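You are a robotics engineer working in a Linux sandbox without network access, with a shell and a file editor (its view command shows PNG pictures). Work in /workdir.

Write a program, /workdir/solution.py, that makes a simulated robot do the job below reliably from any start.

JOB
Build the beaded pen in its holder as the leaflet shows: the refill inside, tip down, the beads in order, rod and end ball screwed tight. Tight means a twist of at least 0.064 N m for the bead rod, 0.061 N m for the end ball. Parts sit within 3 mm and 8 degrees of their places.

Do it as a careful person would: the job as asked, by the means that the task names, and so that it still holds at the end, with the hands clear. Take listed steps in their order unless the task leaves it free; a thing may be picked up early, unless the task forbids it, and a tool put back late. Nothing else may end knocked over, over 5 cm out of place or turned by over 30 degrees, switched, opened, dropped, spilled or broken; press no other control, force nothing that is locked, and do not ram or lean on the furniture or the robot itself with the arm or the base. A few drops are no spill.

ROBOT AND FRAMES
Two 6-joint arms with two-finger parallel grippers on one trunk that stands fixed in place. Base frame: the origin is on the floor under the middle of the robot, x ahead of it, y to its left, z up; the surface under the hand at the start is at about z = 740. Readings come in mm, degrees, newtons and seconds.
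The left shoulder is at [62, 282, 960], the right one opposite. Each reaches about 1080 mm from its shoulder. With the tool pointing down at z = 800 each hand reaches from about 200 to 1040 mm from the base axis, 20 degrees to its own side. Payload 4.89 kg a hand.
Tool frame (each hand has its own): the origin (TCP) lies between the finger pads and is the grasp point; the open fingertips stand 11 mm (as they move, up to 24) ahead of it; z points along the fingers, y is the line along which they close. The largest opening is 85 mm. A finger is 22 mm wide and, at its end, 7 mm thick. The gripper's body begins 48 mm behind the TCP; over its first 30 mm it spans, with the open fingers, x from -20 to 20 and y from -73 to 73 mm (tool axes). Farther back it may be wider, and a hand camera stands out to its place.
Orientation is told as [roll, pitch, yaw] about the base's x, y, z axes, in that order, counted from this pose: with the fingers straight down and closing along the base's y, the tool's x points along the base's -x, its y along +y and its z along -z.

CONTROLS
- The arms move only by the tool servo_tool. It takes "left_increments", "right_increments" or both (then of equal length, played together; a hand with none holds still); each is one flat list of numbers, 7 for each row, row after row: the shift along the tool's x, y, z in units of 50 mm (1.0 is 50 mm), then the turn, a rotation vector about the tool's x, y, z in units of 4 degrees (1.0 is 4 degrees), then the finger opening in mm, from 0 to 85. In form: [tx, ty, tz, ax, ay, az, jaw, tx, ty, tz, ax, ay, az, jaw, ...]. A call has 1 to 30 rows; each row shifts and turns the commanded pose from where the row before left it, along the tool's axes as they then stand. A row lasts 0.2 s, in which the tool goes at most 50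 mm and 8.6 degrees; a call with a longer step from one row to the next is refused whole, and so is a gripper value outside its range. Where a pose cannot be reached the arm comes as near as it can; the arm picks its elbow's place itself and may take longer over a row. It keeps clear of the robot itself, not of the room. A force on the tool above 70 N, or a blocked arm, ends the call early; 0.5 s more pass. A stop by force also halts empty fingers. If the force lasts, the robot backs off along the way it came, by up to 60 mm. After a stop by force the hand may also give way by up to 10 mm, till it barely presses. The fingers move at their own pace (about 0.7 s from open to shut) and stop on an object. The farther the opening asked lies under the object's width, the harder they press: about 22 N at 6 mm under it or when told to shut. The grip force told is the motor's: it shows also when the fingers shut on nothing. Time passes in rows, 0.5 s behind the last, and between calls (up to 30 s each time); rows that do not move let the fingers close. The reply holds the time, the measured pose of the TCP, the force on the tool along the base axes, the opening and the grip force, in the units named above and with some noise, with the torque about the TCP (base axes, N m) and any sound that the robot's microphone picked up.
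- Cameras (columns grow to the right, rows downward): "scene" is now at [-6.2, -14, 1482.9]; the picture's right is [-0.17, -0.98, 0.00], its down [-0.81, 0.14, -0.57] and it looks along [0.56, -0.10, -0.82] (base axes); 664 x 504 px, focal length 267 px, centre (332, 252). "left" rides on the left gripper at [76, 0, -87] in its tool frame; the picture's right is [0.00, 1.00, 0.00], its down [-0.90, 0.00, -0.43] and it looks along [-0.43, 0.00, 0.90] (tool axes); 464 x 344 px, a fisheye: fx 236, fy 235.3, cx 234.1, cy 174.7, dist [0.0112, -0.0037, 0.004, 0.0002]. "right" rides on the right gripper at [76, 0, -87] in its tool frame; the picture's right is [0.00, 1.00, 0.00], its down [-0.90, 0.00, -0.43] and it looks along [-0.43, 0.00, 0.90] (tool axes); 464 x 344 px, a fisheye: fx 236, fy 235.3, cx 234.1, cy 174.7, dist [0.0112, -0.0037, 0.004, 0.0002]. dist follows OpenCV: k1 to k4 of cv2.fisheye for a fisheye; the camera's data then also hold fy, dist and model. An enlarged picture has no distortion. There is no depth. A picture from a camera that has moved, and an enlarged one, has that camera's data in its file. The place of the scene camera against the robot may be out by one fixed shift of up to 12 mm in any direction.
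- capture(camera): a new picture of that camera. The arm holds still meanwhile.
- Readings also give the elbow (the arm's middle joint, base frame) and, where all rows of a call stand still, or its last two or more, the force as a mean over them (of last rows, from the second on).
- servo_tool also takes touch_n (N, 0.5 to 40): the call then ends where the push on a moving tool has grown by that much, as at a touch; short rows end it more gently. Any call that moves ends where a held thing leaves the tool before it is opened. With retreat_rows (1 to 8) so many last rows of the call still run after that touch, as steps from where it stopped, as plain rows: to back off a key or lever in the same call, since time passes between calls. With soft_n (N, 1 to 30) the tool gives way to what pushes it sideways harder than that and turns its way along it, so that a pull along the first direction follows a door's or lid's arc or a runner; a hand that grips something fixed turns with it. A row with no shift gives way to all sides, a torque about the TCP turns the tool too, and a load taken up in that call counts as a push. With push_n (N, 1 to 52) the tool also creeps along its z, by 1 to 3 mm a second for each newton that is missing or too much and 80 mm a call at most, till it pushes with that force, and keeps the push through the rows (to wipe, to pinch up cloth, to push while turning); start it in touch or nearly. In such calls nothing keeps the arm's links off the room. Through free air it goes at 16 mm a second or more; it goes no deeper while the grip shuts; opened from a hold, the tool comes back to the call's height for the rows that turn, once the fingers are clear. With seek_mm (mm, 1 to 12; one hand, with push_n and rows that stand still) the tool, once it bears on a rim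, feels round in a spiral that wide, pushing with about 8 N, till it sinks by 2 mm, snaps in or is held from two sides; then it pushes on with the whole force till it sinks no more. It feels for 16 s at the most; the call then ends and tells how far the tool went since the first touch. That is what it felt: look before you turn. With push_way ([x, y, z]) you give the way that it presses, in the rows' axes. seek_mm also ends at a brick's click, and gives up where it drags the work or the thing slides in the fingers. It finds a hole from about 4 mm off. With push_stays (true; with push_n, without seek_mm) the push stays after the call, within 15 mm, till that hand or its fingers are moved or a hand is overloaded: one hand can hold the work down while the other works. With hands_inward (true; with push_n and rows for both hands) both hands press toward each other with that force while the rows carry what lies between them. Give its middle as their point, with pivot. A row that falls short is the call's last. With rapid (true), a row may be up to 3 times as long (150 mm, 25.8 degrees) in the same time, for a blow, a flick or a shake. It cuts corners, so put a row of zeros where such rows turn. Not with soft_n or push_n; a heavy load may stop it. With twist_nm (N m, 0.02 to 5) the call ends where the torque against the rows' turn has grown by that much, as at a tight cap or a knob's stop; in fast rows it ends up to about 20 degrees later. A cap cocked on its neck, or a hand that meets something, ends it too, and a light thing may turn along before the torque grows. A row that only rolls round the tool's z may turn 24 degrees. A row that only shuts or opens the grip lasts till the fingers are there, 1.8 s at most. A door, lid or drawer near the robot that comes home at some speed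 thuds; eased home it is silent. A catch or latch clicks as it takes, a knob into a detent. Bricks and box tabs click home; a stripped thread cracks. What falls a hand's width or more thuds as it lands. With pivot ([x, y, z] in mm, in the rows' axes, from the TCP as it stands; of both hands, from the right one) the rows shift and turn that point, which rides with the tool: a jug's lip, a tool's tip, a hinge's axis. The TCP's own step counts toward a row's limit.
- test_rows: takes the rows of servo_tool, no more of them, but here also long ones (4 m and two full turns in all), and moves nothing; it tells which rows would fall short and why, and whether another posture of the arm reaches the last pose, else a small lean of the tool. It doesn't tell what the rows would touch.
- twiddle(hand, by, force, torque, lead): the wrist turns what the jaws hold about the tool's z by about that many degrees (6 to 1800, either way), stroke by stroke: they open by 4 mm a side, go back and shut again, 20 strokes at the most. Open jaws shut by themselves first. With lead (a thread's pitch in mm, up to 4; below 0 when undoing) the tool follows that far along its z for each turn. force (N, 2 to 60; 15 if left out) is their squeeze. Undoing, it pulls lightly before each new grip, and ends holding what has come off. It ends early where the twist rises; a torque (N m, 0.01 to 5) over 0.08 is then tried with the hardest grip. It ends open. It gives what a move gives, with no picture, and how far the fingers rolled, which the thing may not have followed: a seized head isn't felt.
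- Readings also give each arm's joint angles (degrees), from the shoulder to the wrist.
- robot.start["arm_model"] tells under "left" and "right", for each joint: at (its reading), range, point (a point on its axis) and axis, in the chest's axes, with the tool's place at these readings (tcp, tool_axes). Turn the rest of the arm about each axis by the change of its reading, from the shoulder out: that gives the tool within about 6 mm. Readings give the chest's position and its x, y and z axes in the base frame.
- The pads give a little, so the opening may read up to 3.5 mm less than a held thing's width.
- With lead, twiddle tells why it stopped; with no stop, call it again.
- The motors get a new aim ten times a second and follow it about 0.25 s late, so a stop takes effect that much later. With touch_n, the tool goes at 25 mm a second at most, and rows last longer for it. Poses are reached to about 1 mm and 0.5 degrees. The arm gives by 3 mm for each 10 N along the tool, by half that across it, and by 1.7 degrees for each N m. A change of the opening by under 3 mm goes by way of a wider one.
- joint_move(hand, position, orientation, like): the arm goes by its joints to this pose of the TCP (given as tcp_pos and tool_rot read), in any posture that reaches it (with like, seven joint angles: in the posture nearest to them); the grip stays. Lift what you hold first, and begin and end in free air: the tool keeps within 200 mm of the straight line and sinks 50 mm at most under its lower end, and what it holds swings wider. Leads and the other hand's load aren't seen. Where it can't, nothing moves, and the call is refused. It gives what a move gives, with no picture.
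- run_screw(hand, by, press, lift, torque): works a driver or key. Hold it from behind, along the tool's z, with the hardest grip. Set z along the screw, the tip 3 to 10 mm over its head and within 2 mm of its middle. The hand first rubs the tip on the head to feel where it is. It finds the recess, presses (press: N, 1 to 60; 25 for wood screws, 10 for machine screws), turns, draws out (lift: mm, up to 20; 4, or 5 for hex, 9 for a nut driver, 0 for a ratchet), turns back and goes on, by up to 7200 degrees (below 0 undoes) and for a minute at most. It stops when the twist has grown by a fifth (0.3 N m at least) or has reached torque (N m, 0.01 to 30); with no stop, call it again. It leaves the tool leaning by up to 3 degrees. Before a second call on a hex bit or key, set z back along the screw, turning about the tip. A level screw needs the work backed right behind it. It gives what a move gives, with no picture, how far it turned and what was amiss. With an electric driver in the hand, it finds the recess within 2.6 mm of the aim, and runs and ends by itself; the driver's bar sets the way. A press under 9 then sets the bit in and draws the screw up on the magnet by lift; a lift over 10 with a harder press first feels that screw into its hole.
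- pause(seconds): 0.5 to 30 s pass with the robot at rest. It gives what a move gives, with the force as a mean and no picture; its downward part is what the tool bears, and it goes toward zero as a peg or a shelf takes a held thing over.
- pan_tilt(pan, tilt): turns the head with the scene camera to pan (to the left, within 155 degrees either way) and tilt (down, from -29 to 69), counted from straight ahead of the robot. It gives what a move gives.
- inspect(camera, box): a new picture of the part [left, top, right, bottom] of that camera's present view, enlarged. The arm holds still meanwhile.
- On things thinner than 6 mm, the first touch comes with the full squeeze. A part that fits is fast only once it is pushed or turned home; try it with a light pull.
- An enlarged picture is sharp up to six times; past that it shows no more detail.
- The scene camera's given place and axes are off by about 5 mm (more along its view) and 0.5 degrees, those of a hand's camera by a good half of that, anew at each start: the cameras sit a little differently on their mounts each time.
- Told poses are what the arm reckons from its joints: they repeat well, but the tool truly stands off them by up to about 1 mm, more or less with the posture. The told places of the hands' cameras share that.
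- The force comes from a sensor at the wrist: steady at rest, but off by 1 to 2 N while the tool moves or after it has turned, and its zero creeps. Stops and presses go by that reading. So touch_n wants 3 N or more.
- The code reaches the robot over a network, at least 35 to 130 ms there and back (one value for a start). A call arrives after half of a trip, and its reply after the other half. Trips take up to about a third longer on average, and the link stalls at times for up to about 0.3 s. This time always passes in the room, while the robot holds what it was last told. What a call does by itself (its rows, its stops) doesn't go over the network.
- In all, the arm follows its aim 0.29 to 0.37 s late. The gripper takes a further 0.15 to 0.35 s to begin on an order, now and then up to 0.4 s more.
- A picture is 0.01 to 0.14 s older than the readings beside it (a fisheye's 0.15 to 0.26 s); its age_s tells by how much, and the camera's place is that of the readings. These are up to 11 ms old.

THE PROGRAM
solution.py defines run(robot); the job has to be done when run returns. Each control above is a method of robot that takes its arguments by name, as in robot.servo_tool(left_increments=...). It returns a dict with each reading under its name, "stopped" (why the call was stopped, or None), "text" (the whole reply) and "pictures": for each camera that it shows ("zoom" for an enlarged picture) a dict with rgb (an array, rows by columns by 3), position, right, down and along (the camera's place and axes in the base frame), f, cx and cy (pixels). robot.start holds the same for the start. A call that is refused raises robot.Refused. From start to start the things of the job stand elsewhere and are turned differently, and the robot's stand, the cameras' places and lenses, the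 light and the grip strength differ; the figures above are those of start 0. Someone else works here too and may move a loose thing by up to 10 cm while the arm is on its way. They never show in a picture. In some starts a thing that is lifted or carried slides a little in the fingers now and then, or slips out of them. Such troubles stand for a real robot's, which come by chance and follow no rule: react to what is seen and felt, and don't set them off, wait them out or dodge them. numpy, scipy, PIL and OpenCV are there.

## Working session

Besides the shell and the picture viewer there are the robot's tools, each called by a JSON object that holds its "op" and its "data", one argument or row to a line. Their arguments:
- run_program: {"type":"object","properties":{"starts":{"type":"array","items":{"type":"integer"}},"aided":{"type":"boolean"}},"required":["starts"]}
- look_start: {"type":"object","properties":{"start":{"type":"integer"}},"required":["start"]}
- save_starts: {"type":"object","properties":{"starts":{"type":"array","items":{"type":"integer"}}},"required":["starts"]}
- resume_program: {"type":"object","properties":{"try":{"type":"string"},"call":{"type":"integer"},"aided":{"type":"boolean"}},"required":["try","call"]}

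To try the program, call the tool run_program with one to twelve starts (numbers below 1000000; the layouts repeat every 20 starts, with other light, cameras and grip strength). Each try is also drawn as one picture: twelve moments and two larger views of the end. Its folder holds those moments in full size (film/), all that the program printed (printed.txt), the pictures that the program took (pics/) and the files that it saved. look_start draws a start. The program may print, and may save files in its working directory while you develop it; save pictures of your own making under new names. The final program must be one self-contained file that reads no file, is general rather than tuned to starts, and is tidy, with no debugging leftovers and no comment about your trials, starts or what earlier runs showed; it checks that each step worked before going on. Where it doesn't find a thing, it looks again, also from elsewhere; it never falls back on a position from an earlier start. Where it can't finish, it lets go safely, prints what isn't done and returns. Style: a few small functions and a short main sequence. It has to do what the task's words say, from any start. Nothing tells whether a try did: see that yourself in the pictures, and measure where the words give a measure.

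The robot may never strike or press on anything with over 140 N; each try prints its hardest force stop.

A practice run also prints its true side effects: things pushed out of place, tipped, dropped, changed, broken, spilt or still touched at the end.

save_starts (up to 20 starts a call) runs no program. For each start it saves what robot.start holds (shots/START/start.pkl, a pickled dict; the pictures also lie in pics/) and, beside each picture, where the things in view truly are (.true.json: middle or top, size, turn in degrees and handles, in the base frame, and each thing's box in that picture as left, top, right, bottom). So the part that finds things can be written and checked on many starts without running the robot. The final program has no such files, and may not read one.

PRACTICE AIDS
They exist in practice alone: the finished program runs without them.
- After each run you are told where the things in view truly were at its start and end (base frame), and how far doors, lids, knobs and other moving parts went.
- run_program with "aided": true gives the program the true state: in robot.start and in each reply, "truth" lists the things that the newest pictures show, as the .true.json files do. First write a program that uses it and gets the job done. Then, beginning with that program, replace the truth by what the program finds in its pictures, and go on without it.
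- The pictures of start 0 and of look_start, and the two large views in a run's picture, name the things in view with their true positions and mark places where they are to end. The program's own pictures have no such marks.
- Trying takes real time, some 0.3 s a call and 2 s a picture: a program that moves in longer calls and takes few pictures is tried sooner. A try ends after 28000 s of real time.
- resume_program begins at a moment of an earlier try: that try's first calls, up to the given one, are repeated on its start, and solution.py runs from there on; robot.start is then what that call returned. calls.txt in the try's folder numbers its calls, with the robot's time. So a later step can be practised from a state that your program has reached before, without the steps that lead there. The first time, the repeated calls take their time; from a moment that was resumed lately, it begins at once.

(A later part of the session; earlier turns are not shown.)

{"op": "run_program", "data": {
  "starts": [1,2,4,6,9,11,15,16]
}}

```text
start 1: the program ran to its end; ended at 1452 s after 1026 calls; force stops 0; side effects: pen bead yellow on the floor; picture: runs/042_start1/film.png
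truly, at the start (base frame, mm): pen barrel middle [451.0, 155.0, 785.0], turned -55.0 degrees; ink refill middle [478.0, 119.0, 785.0], turned -55.0 degrees; pink bead middle [568.0, -159.0, 747.0], turned 4.0 degrees; gold spacer middle [634.0, -169.0, 757.0], turned -60.0 degrees; dotted bead middle [480.0, -114.0, 748.0], turned -173.0 degrees; gold spacer middle [724.0, -225.0, 757.0], turned -60.0 degrees; yellow bead middle [519.0, 16.0, 747.0], turned -29.0 degrees; bead rod middle [503.0, 80.0, 790.0], turned -55.0 degrees; end ball middle [657.0, -209.0, 760.0], turned -60.0 degrees; pen parts rack middle [477.0, 118.0, 758.0], turned -55.0 degrees; beaded pen leaflet middle [742.0, 138.0, 873.0], turned -53.0 degrees; purple bead middle [681.0, -250.0, 761.0], turned -60.0 degrees; green tape middle [823.0, -372.0, 749.0], turned -155.0 degrees; eraser middle [876.0, -319.0, 748.0], turned -37.0 degrees; bead board middle [700.0, -184.0, 749.0], turned -60.0 degrees; club box left front ear middle [881.0, -442.0, 741.0], turned to -0.0 degrees (shut 90.0, open 0.0)
truly, at the end (base frame, mm): pen barrel middle [600.0, 7.0, 788.0], turned -45.0 degrees; pink bead middle [602.0, 7.0, 853.0], turned 26.0 degrees; gold spacer middle [602.0, 8.0, 863.0], turned -78.0 degrees; dotted bead middle [602.0, 8.0, 874.0], turned -171.0 degrees; gold spacer middle [603.0, 8.0, 885.0], turned -94.0 degrees; yellow bead middle [275.0, -444.0, 8.0], turned 109.0 degrees; bead rod middle [602.0, 8.0, 864.0], turned -15.0 degrees; end ball middle [479.0, 112.0, 782.0], turned 160.0 degrees; beaded pen leaflet middle [742.0, 138.0, 873.0], turned -53.0 degrees; pen parts rack middle [477.0, 118.0, 758.0], turned -55.0 degrees; green bead middle [677.0, -144.0, 761.0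], turned -60.0 degrees; bead board middle [700.0, -184.0, 749.0], turned -60.0 degrees; purple bead middle [681.0, -250.0, 761.0], turned -60.0 degrees
truly, parts that move: club box left front ear turns from 90 (shut) to 0 (open) degrees: -0 at the start, -0 to -0 on the way, -0 at the end; club box left side turns from 90 (shut) to 0 (open) degrees: 0 at the start, 0 to 0 on the way, 0 at the end; club box left back ear turns from 90 (shut) to 0 (open) degrees: 0 at the start, 0 to 0 on the way, 0 at the end; club box left lid wing turns from 90 (shut) to 0 (open) degrees: 0 at the start, 0 to 0 on the way, 0 at the end
Not done (skipped): yellow bead
Not done (skipped): end ball
Not done: end ball - the end ball could not be put in its place
END built 8 troubles 20 calls 1026 time 1451.5 real 2216 cpu 157 rod93 rod97

start 2: the program ran to its end; ended at 1724 s after 969 calls; force stops 0; side effects: pen end on the floor; picture: runs/042_start2/film.png
truly, at the start (base frame, mm): pen barrel middle [488.0, 197.0, 785.0], turned -67.0 degrees; ink refill middle [507.0, 156.0, 785.0], turned -67.0 degrees; pink bead middle [545.0, 284.0, 747.0], turned -141.0 degrees; dotted bead middle [563.0, 68.0, 748.0], turned 114.0 degrees; bead rod middle [524.0, 113.0, 790.0], turned -67.0 degrees; beaded pen leaflet middle [731.0, 332.0, 873.0], turned -51.0 degrees; green bead middle [696.0, -1.0, 761.0], turned -10.0 degrees; pen parts rack middle [506.0, 156.0, 758.0], turned -67.0 degrees; purple bead middle [780.0, -67.0, 761.0], turned -10.0 degrees; bead board middle [742.0, -9.0, 749.0], turned -10.0 degrees; green tape middle [823.0, -231.0, 749.0], turned -155.0 degrees
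truly, at the end (base frame, mm): pen barrel middle [600.0, 148.0, 787.0], turned -48.0 degrees; ink refill middle [600.0, 148.0, 800.0], turned -67.0 degrees; pink bead middle [600.0, 147.0, 853.0], turned 108.0 degrees; gold spacer middle [601.0, 148.0, 885.0], turned 48.0 degrees; dotted bead middle [601.0, 148.0, 874.0], turned 105.0 degrees; gold spacer middle [601.0, 147.0, 863.0], turned -12.0 degrees; yellow bead middle [601.0, 148.0, 895.0], turned 54.0 degrees; bead rod middle [601.0, 148.0, 864.0], turned -29.0 degrees; pen parts rack middle [506.0, 156.0, 758.0], turned -67.0 degrees; beaded pen leaflet middle [731.0, 332.0, 873.0], turned -51.0 degrees; green bead middle [696.0, -1.0, 761.0], turned -10.0 degrees; bead board middle [742.0, -9.0, 749.0], turned -10.0 degrees; purple bead middle [779.0, -67.0, 761.0], turned -10.0 degrees
truly, parts that move: club box left front ear turns from 90 (shut) to 0 (open) degrees: -0 at the start, -0 to -0 on the way, -0 at the end; club box left side turns from 90 (shut) to 0 (open) degrees: 0 at the start, 0 to 0 on the way, 0 at the end; club box left back ear turns from 90 (shut) to 0 (open) degrees: 0 at the start, 0 to 0 on the way, 0 at the end; club box left lid wing turns from 90 (shut) to 0 (open) degrees: 0 at the start, 0 to 0 on the way, 0 at the end; club box front wall turns from 90 (shut) to 0 (open) degrees: -0 at the start, -0 to -0 on the way, -0 at the end
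Not done (skipped): end ball
Not done: end ball - the end ball could not be put in its place
END built 8 troubles 16 calls 969 time 1723.5 real 2523 cpu 247 rod77 rod57 rod67 rod50 rod63 rod60 rod53 rod70 rod73 rod63

start 4: the program ran to its end; ended at 1414 s after 874 calls; force stops 0; side effects: none; picture: runs/042_start4/film.png
truly, at the start (base frame, mm): pen barrel middle [472.0, 288.0, 785.0], turned -39.0 degrees; ink refill middle [509.0, 261.0, 785.0], turned -39.0 degrees; pink bead middle [378.0, 111.0, 747.0], turned 151.0 degrees; gold spacer middle [509.0, -25.0, 757.0], turned -55.0 degrees; dotted bead middle [657.0, 91.0, 748.0], turned -107.0 degrees; gold spacer middle [604.0, -73.0, 757.0], turned -55.0 degrees; yellow bead middle [607.0, -153.0, 747.0], turned 43.0 degrees; bead rod middle [544.0, 231.0, 790.0], turned -39.0 degrees; end ball middle [536.0, -63.0, 760.0], turned -55.0 degrees; beaded pen leaflet middle [723.0, 343.0, 873.0], turned -34.0 degrees; purple bead middle [563.0, -102.0, 761.0], turned -55.0 degrees; pen parts rack middle [507.0, 260.0, 758.0], turned -39.0 degrees; bead board middle [577.0, -35.0, 749.0], turned -55.0 degrees; green bead middle [550.0, 4.0, 761.0], turned -55.0 degrees; green tape middle [788.0, -266.0, 749.0], turned -155.0 degrees; eraser middle [841.0, -213.0, 748.0], turned -37.0 degrees
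truly, at the end (base frame, mm): pen barrel middle [565.0, 113.0, 788.0], turned -45.0 degrees; ink refill middle [565.0, 113.0, 800.0], turned -35.0 degrees; pink bead middle [565.0, 114.0, 853.0], turned 46.0 degrees; gold spacer middle [144.0, 69.0, 49.0], turned 170.0 degrees; dotted bead middle [566.0, 114.0, 874.0], turned -130.0 degrees; gold spacer middle [565.0, 114.0, 863.0], turned -54.0 degrees; yellow bead middle [565.0, 115.0, 889.0], turned -4.0 degrees; bead rod middle [565.0, 114.0, 864.0], turned 2.0 degrees; end ball middle [518.0, 258.0, 782.0], turned -93.0 degrees; pen parts rack middle [507.0, 260.0, 758.0], turned -39.0 degrees; beaded pen leaflet middle [723.0, 343.0, 873.0], turned -34.0 degrees; green bead middle [550.0, 4.0, 761.0], turned -55.0 degrees; bead board middle [577.0, -35.0, 749.0], turned -55.0 degrees; purple bead middle [563.0, -102.0, 761.0], turned -55.0 degrees
truly, parts that move: club box left front ear turns from 90 (shut) to 0 (open) degrees: -0 at the start, -0 to -0 on the way, -0 at the end; club box left side turns from 90 (shut) to 0 (open) degrees: 0 at the start, 0 to 0 on the way, 0 at the end
Not done (skipped): second spacer
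Not done (skipped): end ball
Not done: end ball - the end ball could not be put in its place
END built 8 troubles 17 calls 874 time 1413.5 real 2153 cpu 254 rod90 rod107

start 6: the program ran to its end; ended at 1183 s after 670 calls; force stops 0; side effects: none; picture: runs/042_start6/film.png
truly, at the start (base frame, mm): pen barrel middle [377.0, 268.0, 785.0], turned -96.0 degrees; ink refill middle [373.0, 223.0, 785.0], turned -96.0 degrees; pink bead middle [534.0, -229.0, 747.0], turned 68.0 degrees; gold spacer middle [301.0, 92.0, 757.0], turned -88.0 degrees; dotted bead middle [521.0, 134.0, 748.0], turned -156.0 degrees; gold spacer middle [355.0, 0.0, 757.0], turned -88.0 degrees; yellow bead middle [462.0, -220.0, 747.0], turned 31.0 degrees; bead rod middle [367.0, 177.0, 790.0], turned -96.0 degrees; end ball middle [303.0, 45.0, 760.0], turned -88.0 degrees; beaded pen leaflet middle [725.0, 84.0, 873.0], turned -95.0 degrees; pen parts rack middle [372.0, 224.0, 758.0], turned -96.0 degrees; notepad middle [519.0, -345.0, 748.0], turned -94.0 degrees; eraser middle [444.0, -345.0, 748.0], turned -82.0 degrees; green bead middle [351.0, 94.0, 761.0], turned -88.0 degrees; green tape middle [369.0, -345.0, 749.0], turned 160.0 degrees; bead board middle [353.0, 47.0, 749.0], turned -88.0 degrees
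truly, at the end (base frame, mm): pen barrel middle [479.0, 80.0, 787.0], turned -95.0 degrees; ink refill middle [479.0, 81.0, 800.0], turned -95.0 degrees; pink bead middle [479.0, 80.0, 853.0], turned 70.0 degrees; gold spacer middle [485.0, 111.0, 751.0], turned -127.0 degrees; dotted bead middle [479.0, 80.0, 874.0], turned -106.0 degrees; gold spacer middle [479.0, 80.0, 863.0], turned -80.0 degrees; yellow bead middle [479.0, 80.0, 889.0], turned -89.0 degrees; bead rod middle [479.0, 80.0, 864.0], turned -69.0 degrees; end ball middle [479.0, 80.0, 908.0], turned -40.0 degrees; beaded pen leaflet middle [725.0, 84.0, 873.0], turned -95.0 degrees; green bead middle [351.0, 94.0, 761.0], turned -88.0 degrees; pen parts rack middle [372.0, 223.0, 758.0], turned -96.0 degrees; bead board middle [353.0, 47.0, 749.0], turned -88.0 degrees; purple bead middle [305.0, -2.0, 761.0], turned -88.0 degrees
truly, parts that move: club box left back ear turns from 90 (shut) to 0 (open) degrees: 0 at the start, 0 to 0 on the way, 0 at the end; club box left side turns from 90 (shut) to 0 (open) degrees: 0 at the start, 0 to 0 on the way, 0 at the end; club box left lid wing turns from 90 (shut) to 0 (open) degrees: 0 at the start, 0 to 0 on the way, 0 at the end; club box left front ear turns from 90 (shut) to 0 (open) degrees: -0 at the start, -0 to -0 on the way, -0 at the end
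Not done (skipped): second spacer
END built 9 troubles 14 calls 670 time 1182.5 real 1848 cpu 138 rod83 rod103 all70 all123 all93

start 9: the program ran to its end; ended at 2445 s after 1056 calls; force stops 0; side effects: pen bead drum on the floor; picture: runs/042_start9/film.png
truly, at the start (base frame, mm): pen barrel middle [416.0, 180.0, 785.0], turned -69.0 degrees; ink refill middle [434.0, 138.0, 785.0], turned -69.0 degrees; pink bead middle [519.0, 315.0, 747.0], turned -122.0 degrees; gold spacer middle [622.0, 73.0, 757.0], turned -54.0 degrees; dotted bead middle [494.0, 44.0, 748.0], turned 22.0 degrees; gold spacer middle [718.0, 27.0, 757.0], turned -54.0 degrees; yellow bead middle [596.0, 97.0, 747.0], turned 172.0 degrees; bead rod middle [449.0, 94.0, 790.0], turned -69.0 degrees; end ball middle [650.0, 35.0, 760.0], turned -54.0 degrees; beaded pen leaflet middle [747.0, 352.0, 873.0], turned -48.0 degrees; purple bead middle [678.0, -3.0, 761.0], turned -54.0 degrees; green bead middle [662.0, 102.0, 761.0], turned -54.0 degrees; bead board middle [690.0, 65.0, 749.0], turned -54.0 degrees; green tape middle [788.0, -195.0, 749.0], turned -155.0 degrees; pen parts rack middle [432.0, 138.0, 758.0], turned -69.0 degrees; eraser middle [841.0, -142.0, 748.0], turned -37.0 degrees
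truly, at the end (base frame, mm): pen barrel middle [565.0, 183.0, 787.0], turned -50.0 degrees; ink refill middle [564.0, 183.0, 800.0], turned -69.0 degrees; pink bead middle [565.0, 183.0, 853.0], turned -160.0 degrees; gold spacer middle [565.0, 184.0, 869.0], turned 155.0 degrees; dotted bead middle [160.0, -446.0, 8.0], turned -104.0 degrees; gold spacer middle [565.0, 183.0, 863.0], turned -84.0 degrees; yellow bead middle [565.0, 183.0, 879.0], turned -93.0 degrees; bead rod middle [565.0, 183.0, 864.0], turned -34.0 degrees; end ball middle [565.0, 183.0, 908.0], turned -25.0 degrees; pen parts rack middle [433.0, 137.0, 758.0], turned -69.0 degrees; green bead middle [662.0, 102.0, 761.0], turned -54.0 degrees; beaded pen leaflet middle [747.0, 352.0, 873.0], turned -48.0 degrees; bead board middle [690.0, 65.0, 749.0], turned -54.0 degrees; purple bead middle [678.0, -3.0, 761.0], turned -54.0 degrees
truly, parts that move: club box left side turns from 90 (shut) to 0 (open) degrees: 0 at the start, 0 to 0 on the way, 0 at the end; club box left back ear turns from 90 (shut) to 0 (open) degrees: 0 at the start, 0 to 0 on the way, 0 at the end; club box left front ear turns from 90 (shut) to 0 (open) degrees: -0 at the start, -0 to -0 on the way, -0 at the end
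Not done (skipped): dotted bead
END built 9 troubles 20 calls 1056 time 2445.3 real 3946 cpu 579 rod57 rod57 rod60 rod57 rod53 rod43 rod50 rod43 rod50 rod80 rod73 rod53 rod70 rod80 rod50 rod43 rod60 rod67 rod30 rod90 all97 all100

start 11: the program ran to its end; ended at 1728 s after 866 calls; force stops 0; side effects: pen spacer on the floor; picture: runs/042_start11/film.png
truly, at the start (base frame, mm): pen barrel middle [393.0, 169.0, 785.0], turned -75.0 degrees; ink refill middle [406.0, 125.0, 785.0], turned -75.0 degrees; pink bead middle [332.0, -149.0, 747.0], turned -124.0 degrees; gold spacer middle [433.0, 5.0, 757.0], turned -86.0 degrees; dotted bead middle [544.0, 98.0, 748.0], turned -165.0 degrees; gold spacer middle [489.0, -86.0, 757.0], turned -86.0 degrees; yellow bead middle [329.0, -25.0, 747.0], turned 30.0 degrees; bead rod middle [417.0, 80.0, 790.0], turned -75.0 degrees; end ball middle [436.0, -42.0, 760.0], turned -86.0 degrees; beaded pen leaflet middle [757.0, 137.0, 873.0], turned -91.0 degrees; pen parts rack middle [405.0, 125.0, 758.0], turned -75.0 degrees; blue ribbon spool middle [809.0, -235.0, 754.0], turned 90.0 degrees; purple bead middle [439.0, -89.0, 761.0], turned -86.0 degrees; green bead middle [483.0, 8.0, 761.0], turned -86.0 degrees; bead board middle [486.0, -39.0, 749.0], turned -86.0 degrees; notepad middle [519.0, -345.0, 748.0], turned -94.0 degrees
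truly, at the end (base frame, mm): pen barrel middle [479.0, 80.0, 787.0], turned -95.0 degrees; ink refill middle [479.0, 81.0, 800.0], turned -23.0 degrees; pink bead middle [423.0, 102.0, 754.0], turned -150.0 degrees; gold spacer middle [209.0, -355.0, 3.0], turned 30.0 degrees; dotted bead middle [479.0, 80.0, 860.0], turned 3.0 degrees; gold spacer middle [479.0, 80.0, 849.0], turned -85.0 degrees; yellow bead middle [479.0, 80.0, 875.0], turned 31.0 degrees; bead rod middle [479.0, 80.0, 864.0], turned -42.0 degrees; end ball middle [479.0, 80.0, 908.0], turned -42.0 degrees; pen parts rack middle [405.0, 126.0, 758.0], turned -75.0 degrees; green bead middle [483.0, 8.0, 761.0], turned -86.0 degrees; beaded pen leaflet middle [757.0, 137.0, 873.0], turned -91.0 degrees; bead board middle [486.0, -39.0, 749.0], turned -86.0 degrees; purple bead middle [439.0, -89.0, 761.0], turned -86.0 degrees
truly, parts that move: club box left front ear turns from 90 (shut) to 0 (open) degrees: -0 at the start, -0 to -0 on the way, -0 at the end; club box left side turns from 90 (shut) to 0 (open) degrees: 0 at the start, 0 to 0 on the way, 0 at the end; club box left back ear turns from 90 (shut) to 0 (open) degrees: 0 at the start, 0 to 0 on the way, 0 at the end
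Not done (skipped): pink bead
Not done (skipped): second spacer
END built 9 troubles 22 calls 866 time 1727.9 real 2575 cpu 483 rod90 rod110 all77 all77

start 15: the program ran to its end; ended at 1581 s after 846 calls; force stops 0; side effects: none; picture: runs/042_start15/film.png
truly, at the start (base frame, mm): pen barrel middle [421.0, 217.0, 785.0], turned -32.0 degrees; ink refill middle [461.0, 194.0, 785.0], turned -32.0 degrees; pink bead middle [674.0, -12.0, 747.0], turned -105.0 degrees; gold spacer middle [620.0, -131.0, 757.0], turned -31.0 degrees; dotted bead middle [496.0, -117.0, 748.0], turned -97.0 degrees; gold spacer middle [726.0, -136.0, 757.0], turned -31.0 degrees; yellow bead middle [810.0, -39.0, 748.0], turned -49.0 degrees; bead rod middle [499.0, 168.0, 790.0], turned -32.0 degrees; end ball middle [660.0, -155.0, 760.0], turned -31.0 degrees; beaded pen leaflet middle [687.0, 225.0, 873.0], turned -49.0 degrees; pen parts rack middle [459.0, 193.0, 758.0], turned -32.0 degrees; purple bead middle [701.0, -179.0, 761.0], turned -31.0 degrees; green bead middle [645.0, -88.0, 761.0], turned -31.0 degrees; bead board middle [686.0, -112.0, 749.0], turned -31.0 degrees; green tape middle [788.0, -337.0, 749.0], turned -155.0 degrees
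truly, at the end (base frame, mm): pen barrel middle [565.0, 42.0, 787.0], turned 10.0 degrees; ink refill middle [564.0, 42.0, 800.0], turned -37.0 degrees; pink bead middle [565.0, 42.0, 853.0], turned -110.0 degrees; gold spacer middle [579.0, 22.0, 751.0], turned -48.0 degrees; dotted bead middle [565.0, 42.0, 874.0], turned -101.0 degrees; gold spacer middle [565.0, 42.0, 863.0], turned -34.0 degrees; yellow bead middle [866.0, -245.0, 747.0], turned 29.0 degrees; bead rod middle [565.0, 42.0, 864.0], turned 1.0 degrees; end ball middle [565.0, 42.0, 908.0], turned -17.0 degrees; beaded pen leaflet middle [687.0, 225.0, 873.0], turned -49.0 degrees; pen parts rack middle [460.0, 193.0, 758.0], turned -32.0 degrees; green bead middle [645.0, -88.0, 761.0], turned -31.0 degrees; bead board middle [686.0, -112.0, 749.0], turned -31.0 degrees; purple bead middle [701.0, -179.0, 761.0], turned -31.0 degrees
truly, parts that move: club box left front ear turns from 90 (shut) to 0 (open) degrees: -0 at the start, -0 to -0 on the way, -0 at the end; club box left side turns from 90 (shut) to 0 (open) degrees: 0 at the start, 0 to 0 on the way, 0 at the end; club box left back ear turns from 90 (shut) to 0 (open) degrees: 0 at the start, 0 to 0 on the way, 0 at the end; club box left lid wing turns from 90 (shut) to 0 (open) degrees: 0 at the start, 0 to 0 on the way, 0 at the end
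Not done (skipped): second spacer
Not done (skipped): yellow bead
END built 9 troubles 22 calls 846 time 1581.3 real 2408 cpu 253 rod73 rod140 rod123 all103 all120

start 16: the program ran to its end; ended at 1516 s after 934 calls; force stops 0; side effects: none; picture: runs/042_start16/film.png
truly, at the start (base frame, mm): pen barrel middle [473.0, 131.0, 785.0], turned -81.0 degrees; ink refill middle [481.0, 86.0, 785.0], turned -81.0 degrees; pink bead middle [671.0, -161.0, 747.0], turned -128.0 degrees; dotted bead middle [590.0, -54.0, 748.0], turned 101.0 degrees; yellow bead middle [546.0, -11.0, 747.0], turned 88.0 degrees; bead rod middle [487.0, 40.0, 790.0], turned -81.0 degrees; pen parts rack middle [480.0, 87.0, 758.0], turned -81.0 degrees; beaded pen leaflet middle [845.0, 195.0, 873.0], turned -32.0 degrees; purple bead middle [722.0, -135.0, 761.0], turned -58.0 degrees; green bead middle [714.0, -29.0, 761.0], turned -58.0 degrees; bead board middle [740.0, -68.0, 749.0], turned -58.0 degrees
truly, at the end (base frame, mm): pen barrel middle [671.0, 77.0, 788.0], turned -106.0 degrees; ink refill middle [671.0, 78.0, 800.0], turned -77.0 degrees; pink bead middle [672.0, 79.0, 853.0], turned -61.0 degrees; gold spacer middle [672.0, 79.0, 885.0], turned 61.0 degrees; dotted bead middle [673.0, 78.0, 874.0], turned -2.0 degrees; gold spacer middle [672.0, 79.0, 863.0], turned -48.0 degrees; yellow bead middle [673.0, 78.0, 895.0], turned 92.0 degrees; bead rod middle [672.0, 78.0, 864.0], turned -42.0 degrees; end ball middle [480.0, 86.0, 781.0], turned -95.0 degrees; beaded pen leaflet middle [845.0, 195.0, 873.0], turned -32.0 degrees; pen parts rack middle [481.0, 86.0, 758.0], turned -81.0 degrees; green bead middle [727.0,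 -50.0, 755.0], turned 107.0 degrees; bead board middle [740.0, -69.0, 749.0], turned -58.0 degrees; purple bead middle [723.0, -135.0, 761.0], turned -58.0 degrees
truly, parts that move: club box left front ear turns from 90 (shut) to 0 (open) degrees: -0 at the start, -0 to -0 on the way, -0 at the end; club box left side turns from 90 (shut) to 0 (open) degrees: 0 at the start, 0 to 0 on the way, 0 at the end; club box left back ear turns from 90 (shut) to 0 (open) degrees: 0 at the start, 0 to 0 on the way, 0 at the end; club box left lid wing turns from 90 (shut) to 0 (open) degrees: 0 at the start, 0 to 0 on the way, 0 at the end
Not done (skipped): end ball
Not done: end ball - the end ball could not be put in its place
END built 8 troubles 15 calls 934 time 1516.4 real 2379 cpu 256 rod67 rod77 rod97
```

```bash
cd /workdir; for s in 2 9; do echo "$s: $(sed -n '/tighten bead rod/,/add pink/p' runs/042_start$s/log.txt | grep -E 'tighten|torque grew|tight |TWIST|fingers rolled|RISE' | sed -E 's/.*stopped in row ([0-9]+).*/stop\1/; s/TWIST//; s/\[[0-9. ]+\] F.*//' | tr -d '\n' | tr -s ' ' | cut -c1-700)"; done; for s in 1 4 16; do echo "== $s"; sed -n '/add end ball/,$p' runs/042_start$s/log.txt | grep -v -E "cannot|survey|on_pen|RISE|REACH" | cut -c1-150 | head -26; done
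```

```text
2: [123] tighten bead rod ! 127 the twist at the wrist rose to the torque asked for ['fingers rolled: 994.0', 'strokes: 8'] 0.077 0.057 0.067 0.050 0.063 0.060 0.053 0.070 0.073 0.063 tight True RISE bead rod 0.68 lean 0.1 
9: [123] tighten bead rod ! 127 the twist at the wrist rose to the torque asked for ['fingers rolled: 965.0', 'strokes: 8'] 0.057 0.057 0.060 0.057 0.053 0.043 0.050 0.043 0.050stop29 0.080 tight False RISE bead rod 0.61 lean 0.2 [253] tighten bead rod ! 257 the twist at the wrist rose to the torque asked for ['fingers rolled: 14.0', 'strokes: 2'] 0.073 0.053 0.070stop8 0.080 0.050 0.043stop13 0.060 0.067 0.030stop29 0.090 tight True RISE bead rod 0.44 lean 0.1 
== 1
[642] add end ball
[642] find end ball
    fit229 fit_bead m=0.76 at [ 657.22 -208.69  757.38] tilt 0.0 d [ 2.06 -3.04  8.09] [0. 0. 0.]
    tint end ball True 0.06 [-0.08  0.17] [-0.09  0.21]
    tint end ball True 0.05 [-0.11  0.21] [-0.09  0.22]
[648] pick end ball
    fit230 pick m=0.49 at [ 656.73 -209.39  757.38] tilt 0.0 d [-0.49 -0.7   0.  ] [0. 0. 0.]
    tool [ 656.84 -209.59  799.3 ] yaw 40 tilt 0 w 12.5 held [-0.34  0.   17.02] [-0.  0. -1.] foot [  -0.53 -223.52   38.65]
[654] insert end ball
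  DROP end ball at row 1 of 11 [ 644.22 -161.41  840.26]
  TROUBLE in insert end ball [657]: dropped on purpose
[665] find end ball
  TROUBLE in find end ball [708]: it is not to be seen
[716] find end ball
    fit244 fit_bead m=0.88 at [621.04 -71.32 744.59] tilt 0.0 d [ 4.98 -5.56 -4.71] [0. 0. 0.]
    tint end ball True 0.07 [-0.09  0.18] [-0.1  0.2]
    bore [ 0.02  0.02 -1.  ] 1.74
    fit245 fit_bead m=0.90 at [621.05 -71.33 744.57] tilt 179.1 d [ 0.01 -0.01 -0.02] [0.  1.  0.5]
    tint end ball True 0.08 [-0.08  0.17] [-0.09  0.19]
[747] pick end ball
    fit246 pick m=0.91 at [621.12 -71.77 744.79] tilt 179.1 d [ 0.07 -0.44  0.  ] [-0.  0. -0.]
    tool [621.28 -71.85 789.83] yaw 64 tilt 0 w 12.9 held [-0.5   0.   19.65] [-0.01  0.01  1.  ] foot [  0.31 -81.12  37.32]
[753] put_down end ball
[765] find end ball
    fit249 fit_bead m=0.86 at [477.09 118.74 779.29] tilt 0.0 d [ 0.15  0.73 -7.59] [0. 0. 0.]
    tint end ball True 0.07 [-0.09  0.2 ] [-0.08  0.18]
== 4
[552] add end ball
[552] find end ball
    fit460 fit_bead m=0.84 at [536.2  -62.07 758.13] tilt 0.0 d [ 0.29 -2.58  7.65] [0. 0. 0.]
    tint end ball True 0.06 [-0.18  0.26] [-0.18  0.28]
    tint end ball True 0.04 [-0.18  0.27] [-0.16  0.27]
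[564] pick end ball
    fit461 pick m=0.45 at [536.81 -61.78 758.13] tilt 0.0 d [0.61 0.29 0.  ] [0. 0. 0.]
    tool [536.86 -61.74 799.93] yaw 60 tilt 0 w 12.8 held [-0.03  0.   17.1 ] [ 0.01 -0.01 -1.  ] foot [ -71.59 -162.89   38.77]
[570] insert end ball
  DROP end ball at row 7 of 10 [564.24 113.35 966.26]
    ! 572 None ['heard: thud'] [565.16 112.16 948.03] F [-0.7, 0.2, -0.8] w 18.9
  TROUBLE in insert end ball [573]: dropped on purpose
[581] find end ball
  TROUBLE in find end ball [624]: it is not to be seen
[632] find end ball
    fit472 fit_bead m=0.81 at [511.19  90.36 745.07] tilt 0.0 d [ 1.72 -0.73 -5.41] [0. 0. 0.]
    tint end ball True 0.05 [-0.18  0.28] [-0.13  0.21]
    bore [ 0.46 -0.66 -0.6 ] 0.72
    fit473 fit_bead m=0.81 at [511.2   90.34 745.07] tilt 126.1 d [ 0.01 -0.02  0.01] [-0.7  0.1 -0.8]
    tint end ball True 0.04 [-0.17  0.26] [-0.15  0.23]
[645] pick end ball
    fit474 pick m=0.59 at [511.2   89.97 745.97] tilt 126.1 d [-0.   -0.38  0.  ] [-0. -0. -0.]
    tool [509.71  87.28 791.13] yaw 63 tilt 0 w 12.4 held [-3.03  0.   19.97] [ 0.4  -0.7   0.59] foot [-59.61  -5.27  35.18]
[651] put_down end ball
[666] find end ball
    fit477 fit_bead m=0.83 at [507.45 262.03 780.14] tilt 0.0 d [-0.46  0.7  -5.79] [0. 0. 0.]
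== 16
[636] add end ball
[636] find end ball
  TROUBLE in find end ball [654]: it is not to be seen
[662] find end ball
    fit417 fit_bead m=0.45 at [673.11  75.81 897.9 ] tilt 0.0 d [ -1.13  -2.51 -11.08] [0. 0. 0.]
    fit418 fit_bead m=0.75 at [697.98 -95.39 758.92] tilt 0.0 d [ 1.08 -4.26  8.21] [0. 0. 0.]
    tint end ball True 0.07 [-0.06  0.19] [-0.06  0.22]
    tint end ball True 0.08 [-0.05  0.2 ] [-0.06  0.21]
[694] pick end ball
    fit419 pick m=0.47 at [698.58 -95.78 758.92] tilt 0.0 d [ 0.6  -0.39  0.  ] [0. 0. 0.]
    tool [698.42 -96.08 801.3 ] yaw 60 tilt 0 w 12.8 held [-0.32 -0.   17.88] [-0.    0.01 -1.  ] foot [ -16.41 -173.99   37.01]
[700] insert end ball
  DROP end ball at row 7 of 10 [674.61  78.16 967.2 ]
    ! 702 None ['heard: thud, thud'] [674.82  78.72 946.8 ] F [1.0, 0.3, 2.2] w 19.2
  TROUBLE in insert end ball [703]: dropped on purpose
[711] find end ball
  TROUBLE in find end ball [756]: it is not to be seen
[764] find end ball
    fit430 fit_bead m=0.73 at [668.82  24.2  746.05] tilt 0.0 d [ 0.76  0.54 -4.66] [0. 0. 0.]
    tint end ball True 0.16 [-0.    0.13] [-0.01  0.15]
    bore [ 0.03  0.03 -1.  ] 1.52
    fit431 fit_bead m=0.74 at [668.8   24.18 746.06] tilt 175.9 d [-0.02 -0.01  0.01] [ 0.8 -1.7  0.4]
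    tint end ball True 0.17 [-0.    0.12] [-0.01  0.13]
[777] pick end ball
    fit432 pick m=0.76 at [668.43  23.95 746.19] tilt 175.9 d [-0.37 -0.23  0.  ] [ 0.  0. -0.]
    tool [663.53  18.47 791.13] yaw 50 tilt 0 w 12.5 held [-7.18  0.   19.85] [-0.07 -0.01  1.  ] foot [-16.96 -50.66  36.37]
```

```bash
cd /workdir && dev/build.sh final && wc -l solution.py && cat dev/build.sh && sed -n 1,330p solution.py
```

```text
1217 solution.py
1217 solution.py
#!/bin/bash
cd /workdir
if [ "$1" = final ]; then cat dev/src/*.py > solution.py; else cat dev/src/*.py dev/debug.py $1 > solution.py; fi
python -c "import ast;ast.parse(open('solution.py').read())" && python -c "import solution" && wc -l solution.py
"""Build the beaded pen in its holder with the right hand.

The head camera finds the parts by colour. The hand camera, calibrated on the holder, then fits
each part's outline on the table, in the fingers and on the pen. Units: mm, degrees, newtons.
"""
from collections import defaultdict
from contextlib import suppress
from dataclasses import dataclass, replace
from heapq import heapify, heappop, heappush
from itertools import combinations, islice, product, takewhile

import cv2
import numpy as np
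from numpy.linalg import inv, norm
from scipy.ndimage import maximum_filter1d
from scipy.optimize import least_squares
from scipy.spatial.transform import Rotation

TABLE = 740.0
UP = np.array([0.0, 0.0, 1.0])
FINGERTIP = 24.4                      # how far the nearly shut fingertips stand ahead of the TCP
LENS = np.array([76.4, 0.0, -86.4])   # the hand camera's place in the tool frame
RIGHT_SHOULDER = np.array([60.0, -420.0, 960.0])
PITCHES = (0, -12, -24, -33, 12, 24, 36, 48, 60)      # of the tool when it grips
FOUND = 0.52                          # the share of a short part's outline that must show
SLIDE = 25.0                          # the room left under a long part, in case it slides in the fingers
TIGHT = 0.064                         # N m that a screwed part must hold
ATTEMPTS = 12                         # for each part
RNG = np.random.default_rng(0)


class Trouble(Exception):
    """A step did not work out."""


# ---------------------------------------------------------------- poses (4 x 4 matrices)

def pose(place=(0, 0, 0), turn=(0, 0, 0)):
    """A pose from a place and a rotation vector in degrees."""
    out = np.eye(4)
    out[:3, :3] = Rotation.from_rotvec(np.array(turn, float), degrees=True).as_matrix()
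    out[:3, 3] = place
    return out


def turn_of(frame):
    return Rotation.from_matrix(frame[:3, :3]).as_rotvec(degrees=True)


def apply(frame, points):
    return np.asarray(points, float) @ frame[:3, :3].T + frame[:3, 3]


def unit(v):
    return v / (norm(v, axis=-1, keepdims=True) + 1e-12)


def heading(v):
    return np.degrees(np.arctan2(v[1], v[0]))


def angle(a, b):
    return np.degrees(np.arccos(np.clip(unit(a) @ unit(b), -1, 1)))


def swing(a, b):
    """The shortest rotation that takes direction a to direction b."""
    axis = np.cross(a, b)
    return pose(turn=(unit(axis) if norm(axis) > 1e-9 else np.array([1.0, 0, 0])) * angle(a, b))


def aim(yaw, pitch=0.0):
    """The tool's orientation: fingers down, then pitched so that the camera rises."""
    return pose(turn=(0, 0, yaw)) @ pose(turn=(0, 180, 0)) @ pose(turn=(0, pitch, 0))


def pin(frame, own, place):
    """The frame shifted so that its own point lies at the place."""
    return pose(np.asarray(place, float) - apply(frame, own)) @ frame


def flipped(frame, height):
    """The frame turned end for end about the point at that height on its axis."""
    return frame @ pose(UP * 2 * height, (180, 0, 0))


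def alike(a, b):
    """Whether two poses are within some 15 mm or 10 degrees of each other."""
    return norm((a - b) * (60, 60, 60, 1)) < 15


def at_height(ray, z):
    start, way = ray
    return start + way * (z - start[2]) / way[2]


def raised(frame, height):
    return pose(UP * height) @ frame


# ---------------------------------------------------------------- the parts' shapes

@dataclass(eq=False)
class Shape:
    """A round or six-sided thing, with z along its axis from its foot."""
    body: list               # (z, radius) of the solid, for what it hides
    rings: list = ()         # (z, radius) of circular edges
    tubes: list = ()         # (z, radius) of both ends of a cylinder or cone
    balls: list = ()         # (z, radius)
    lines: list = ()         # (start, end) of straight edges
    middle: float = 0.0      # the height about which a fit turns it

    def edges(self, eye):
        """The outline as seen from the eye: points, tangents and whether they turn with it."""
        around = np.linspace(0, 2 * np.pi, 49)[:, None]
        across = unit(np.cross(UP, eye + [1e-6, 0, 0]))
        curves = [(r * np.c_[np.cos(around), np.sin(around), 0 * around] + z * UP, 1) for z, r in self.rings]
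        curves += [(np.linspace(a, b, 3 + int(norm(np.subtract(a, b)) / 1.5)), 1) for a, b in self.lines]
        for (z0, r0, z1, r1), side in product(self.tubes, (-1, 1)):
            lean = np.clip((r0 + (r1 - r0) * (eye[2] - z0) / (z1 - z0)) / np.hypot(*eye[:2]), -1, 1)
            out = side * np.sqrt(1 - lean ** 2) * across + lean * np.cross(across, UP)
            curves.append((np.linspace(r0 * out + z0 * UP, r1 * out + z1 * UP, 4 + int((z1 - z0) / 1.5)), 1))
        for z, r in self.balls:
            seen = (eye - z * UP) / r
            k, fine = 1 / (seen @ seen), np.linspace(0, 2 * np.pi, 97)[:, None]
            rim = np.cos(fine) * across + np.sin(fine) * np.cross(unit(seen), across)
            curves.append(((seen * k + np.sqrt(1 - k) * rim) * r + z * UP, 0))
        return (np.vstack([(c[1:] + c[:-1]) / 2 for c, _ in curves]),
                np.vstack([unit(np.diff(c, axis=0)) for c, _ in curves]),
                np.concatenate([np.full(len(c) - 1, rigid, bool) for c, rigid in curves]))

    def radius(self, heights):
        return np.interp(heights, *np.array(self.body, float).T, 0, 0)

    def hides(self, points):
        return np.hypot(points[..., 0], points[..., 1]) < self.radius(points[..., 2]) - 0.25


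def hexagon(z, flat):
    corners = [apply(pose(UP * z, UP * a), (flat * 1.1547, 0, 0)) for a in range(30, 391, 60)]
    return list(zip(corners, corners[1:]))


def sphere(z, r, low, high):
    return [(h, np.sqrt(max(r * r - (h - z) ** 2, 0))) for h in np.linspace(low, high, 25)]


def upon(shape, height, others):
    """A shape at a height on the pen's axis, partly hidden by the other (shape, height) pairs."""
    zs = np.arange(-60, 130, 0.25)
    radii = [s.radius(zs + height - up) for s, up in others + [(shape, height)]]
    return replace(shape, body=list(zip(zs, np.max(radii, 0))))


POST = Shape([(8, 17), (53.7, 17)], rings=[(53.7, 16.75)], lines=hexagon(53.7, 6.9), middle=53.7)
PLATE = Shape([(0, 17), (54, 17)], middle=8, lines=[
    ((-42, 28, 8), (42, 28, 8)), ((-42, -28, 8), (42, -28, 8)),
    ((51, -20, 8), (51, 20, 8)), ((-51, -20, 8), (-51, 20, 8))])
BARREL = Shape([(0, 2.5), (17, 6.5), (71.4, 6.5), (71.5, 5), (78.4, 5)],
               rings=[(78.5, 3.5), (78.5, 4.3), (71.5, 5)], tubes=[(0, 2.5, 16, 6.3)], middle=60,
               lines=hexagon(71.3, 6.45) + hexagon(17, 6.45)
               + [(a, a + 54 * UP) for a, _ in hexagon(17, 6.42)])
REFILL = Shape([(0, 0.8), (7.9, 1.6), (8, 2.8), (77.4, 2.8)], rings=[(8, 2.8), (67.8, 2.8), (77.5, 2.75)],
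               tubes=[(8, 2.8, 77, 2.8), (0.5, 1, 5, 1)], middle=66)
ROD = Shape([(0, 6.7), (24.5, 6.9), (25.4, 5.8), (25.5, 1.5), (86.8, 1.5), (87.7, 0.6)],
            rings=[(0, 6.7), (25.5, 5.8), (24.5, 6.9), (25.5, 1.5), (87.8, 0.66), (86.8, 1.5)],
            tubes=[(0, 6.7, 21, 6.7), (26, 1.5, 86.8, 1.5)], middle=60)
ROUND = Shape(sphere(7.35, 8.1, 0, 14.5), rings=[(0, 2.7), (14.6, 2.7)], balls=[(7.35, 8.16)], middle=7.35)
DOTTED = Shape([(0, 8), (2.3, 9.55), (13.9, 9.55), (16.1, 8)],
               rings=[(16.2, 8), (16.2, 2.65), (0, 8), (0, 2.65), (2.3, 9.55), (13.9, 9.55)],
               tubes=[(2.3, 9.55, 13.9, 9.55)], middle=8.1)
SPACER = Shape([(0, 5.5), (1.2, 6.6), (4.8, 6.6), (5.9, 5.5)],
               rings=[(6, 5.53), (6, 2.7), (0, 5.53), (0, 2.7), (1.2, 6.6), (4.8, 6.6)], middle=3)
BALL = Shape(sphere(5.4, 6.5, 0.1, 11.9), rings=[(0, 2.7)], balls=[(5.4, 6.5)], middle=5.4)

# ---------------------------------------------------------------- pictures and outline fits

def camera_of(picture):
    camera = pose(picture["position"])
    camera[:3, :3] = np.column_stack([picture[k] for k in ("right", "down", "along")])
    return camera


def thin_edges(rgb):
    """A picture's edges, one pixel wide, as (cos, sin) of twice their direction."""
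    gy, gx = np.gradient(cv2.GaussianBlur(rgb, (0, 0), 1.5), axis=(0, 1))
    field = np.dstack([(gx * gx - gy * gy).sum(2), 2 * (gx * gy).sum(2)])
    power = norm(field, axis=2)
    half = np.arctan2(field[..., 1], field[..., 0]) / 2
    grid = np.dstack(np.mgrid[:power.shape[0], :power.shape[1]][::-1]).astype(np.float32)
    step = np.dstack([np.cos(half), np.sin(half)])
    crest = np.all([power >= cv2.remap(power, grid + s * step, None, cv2.INTER_LINEAR) for s in (-1, 1)], 0)
    return field * (crest / (power + 1 + 8 * np.median(power[power > 0])))[..., None]


class View:
    """An enlarged picture with its camera; tool and jaw say where the fingers were."""

    def __init__(self, picture, fix=np.eye(4), tool=None, jaw=85.0):
        self.told = camera_of(picture)
        self.camera, self.tool, self.jaw = self.told @ fix, tool, jaw
        self.rgb = np.asarray(picture["rgb"], np.float32)
        self.f, self.centre = picture["f"], np.array([picture["cx"], picture["cy"]]) - 0.5
        self.edges, self.fields = thin_edges(self.rgb), {}

    @property
    def eye(self):
        return self.camera[:3, 3]

    def pixels(self, points):
        seen = (points - self.eye) @ self.camera[:3, :3]
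        return self.centre + self.f * seen[..., :2] / np.maximum(seen[..., 2:], 1)

    def sample(self, image, points):
        """The image's values where a 2-D array of points shows; 0 outside the picture."""
        return cv2.remap(image, self.pixels(points).astype(np.float32), None, cv2.INTER_LINEAR)

    def shows(self, points):
        """Which of the points lie in the picture and not behind a finger."""
        uv = self.pixels(points)
        shown = ((uv > 3) & (uv < np.array(self.rgb.shape[1::-1]) - 4)).all(-1)
        if self.tool is not None:
            way = apply(inv(self.tool), sight_lines(points, self.eye, np.arange(0.5, 150, 3)))
            finger = (abs(way[..., 0]) < 12) & (way[..., 2] < FINGERTIP + 0.5)
            shown &= ~(finger & (abs(way[..., 1]) > self.jaw / 2 - 0.2)).any(-1)
        return shown

    def edge_field(self, blur):
        """The picture's edges, blurred so that a full edge still counts as 1."""
        if blur not in self.fields:
            self.fields[blur] = cv2.GaussianBlur(self.edges, (0, 0), blur) * np.float32(2.5 * blur)
        return self.fields[blur]

    def edge_along(self, curves, blur):
        """How well each point of a 2-D array of curves' points lies on an edge that runs its way."""
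        du, dv = unit(np.gradient(self.pixels(curves), axis=1)).transpose(2, 0, 1)
        return (self.sample(self.edge_field(blur), curves) * np.dstack([dv * dv - du * du, -2 * du * dv])).sum(2)


def sight_lines(points, eye, steps):
    return points[:, None] + unit(eye - points)[:, None] * steps[:, None]


def outline(view, shape, frame, floor=-np.inf):
    """The visible outline of a shape: points, their doubled normals in the picture, rigidity."""
    eye = apply(inv(frame), view.eye)
    own, tangents, rigid = shape.edges(eye)
    points = apply(frame, own)
    keep = ~shape.hides(sight_lines(own, eye, np.geomspace(0.3, 90, 45))).any(1)
    keep &= view.shows(points) & (points[:, 2] > floor)
    du, dv = unit(view.pixels(points + 0.1 * tangents @ frame[:3, :3].T) - view.pixels(points)).T
    return points[keep], np.c_[dv * dv - du * du, -2 * du * dv][keep], rigid[keep]


def climb(score, reach, count, rounds):
    """The best six numbers within the reach, by a random search that breeds its best."""
    tries = np.vstack([np.zeros(6), RNG.uniform(-1, 1, (count, 6)) * reach])
    for n in range(rounds):
        best = tries[np.argsort(-score(tries))[:40]]
        a, b, c = best[RNG.integers(40, size=(3, 300))]
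        young = a + 0.6 * (b - c) + RNG.normal(size=a.shape) * reach * 0.15 * 0.7 ** n
        tries = np.vstack([best, young.clip(-reach, reach)])
    return tries[0]


def locate(views, shape, guess, reach, axes=np.eye(4), floor=-np.inf):
    """Fit a shape's outline to the views; returns its pose and the share of the outline found.

    reach bounds the shifts (mm) and turns (degrees) from the guess, along the given axes.
    """
    reach, axes = np.array(reach, float), axes[:3, :3]
    frame, total, match = guess, np.zeros(6), 0.0
    for blur, span, count in ((4.0, reach, 4000), (2.0, np.minimum(reach, [1.5] * 3 + [5] * 3), 600),
                              (1.2, np.minimum(reach, [0.4] * 3 + [2] * 3), 300)):
        pivot = apply(frame, UP * shape.middle)
        seen = [(view, *outline(view, shape, frame, floor)) for view in views]
        seen = [s for s in seen if len(s[1])]
        size = sum(len(s[1]) for s in seen)
        if size < 15:
            return guess, 0.0

        def found(steps):
            turns = Rotation.from_rotvec(steps[:, 3:] @ axes.T, degrees=True).as_matrix()
            rows = []
            for view, points, normals, rigid in seen:
                moved = np.where(rigid[:, None], (points - pivot) @ turns.transpose(0, 2, 1) + pivot, points)
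                field = view.sample(view.edge_field(blur), moved + (steps[:, :3] @ axes.T)[:, None])
                rows.append((field * normals).sum(2).clip(-0.2, 1.0))
            return np.hstack(rows)

        def score(steps):
            return found(steps).mean(1) - 0.02 * (((total + steps) / (reach + 1e-9)) ** 2).sum(1)

        step = climb(score, span, count, 12)
        total += step
        match = (found(step[None]) > 0.3).mean()
        frame = pose(pivot + axes @ step[:3], axes @ step[3:]) @ pose(-pivot) @ frame
    return frame, match


def best_fit(views, shape, guesses, reach, **options):
    return max((locate(views, shape, guess, reach, **options) for guess in guesses), key=lambda fit: fit[1])


def spun(frame):
    """Starting poses for the fit of a six-sided thing whose turn is not known."""
    return [frame @ pose(turn=UP * turn) for turn in (0, 20, 40)]


def bore(views, frame, shape):
    """The pose of a round part, turned to where its hole shows best, and how well it shows."""
    centre = apply(frame, UP * shape.middle)
    ways = unit(RNG.normal(size=(20000, 3)))
    first = unit(np.cross(ways, [0.1, 0.2, 1]))[:, None]
    around = np.linspace(0, 2 * np.pi, 24, endpoint=False)[:, None]
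    spokes = np.cos(around) * first + np.sin(around) * np.cross(ways[:, None], first)
    score = np.zeros(len(ways))
    for view, (z, r) in product(views, shape.rings):
        inner, rim, outer = (centre + ways[:, None] * (z - shape.middle) + k * r * spokes for k in (0.45, 1, 1.3))
        edge, light = view.edge_along(rim, 2.0), np.log(view.rgb.mean(2) + 8)
        dark = np.percentile(view.sample(light, outer), 30, axis=1) - np.median(view.sample(light, inner), axis=1)
        facing = np.sign(z - shape.middle) * ways @ unit(view.eye - centre)
        score += (edge.clip(-0.2, 0.7).mean(1) + dark.clip(-0.3, 0.4) - 0.2) * np.interp(facing, [0.3, 0.55], [0, 1])
    return pin(swing(UP, ways[score.argmax()]), UP * shape.middle, centre), score.max()

# ---------------------------------------------------------------- finding things by colour

PALETTE = {          # log red/green, log blue/green and log green, each against the table's wood
    "wood": (0, 0, 0), "shade": (0, 0, -0.5), "slate": (-0.21, 0.42, -0.6), "dark": (-0.15, 0.35, -2),
    "white": (-0.12, 0.31, 0.15), "grey": (-0.12, 0.28, -0.2), "brown": (0.19, 0.08, -1.2),
```

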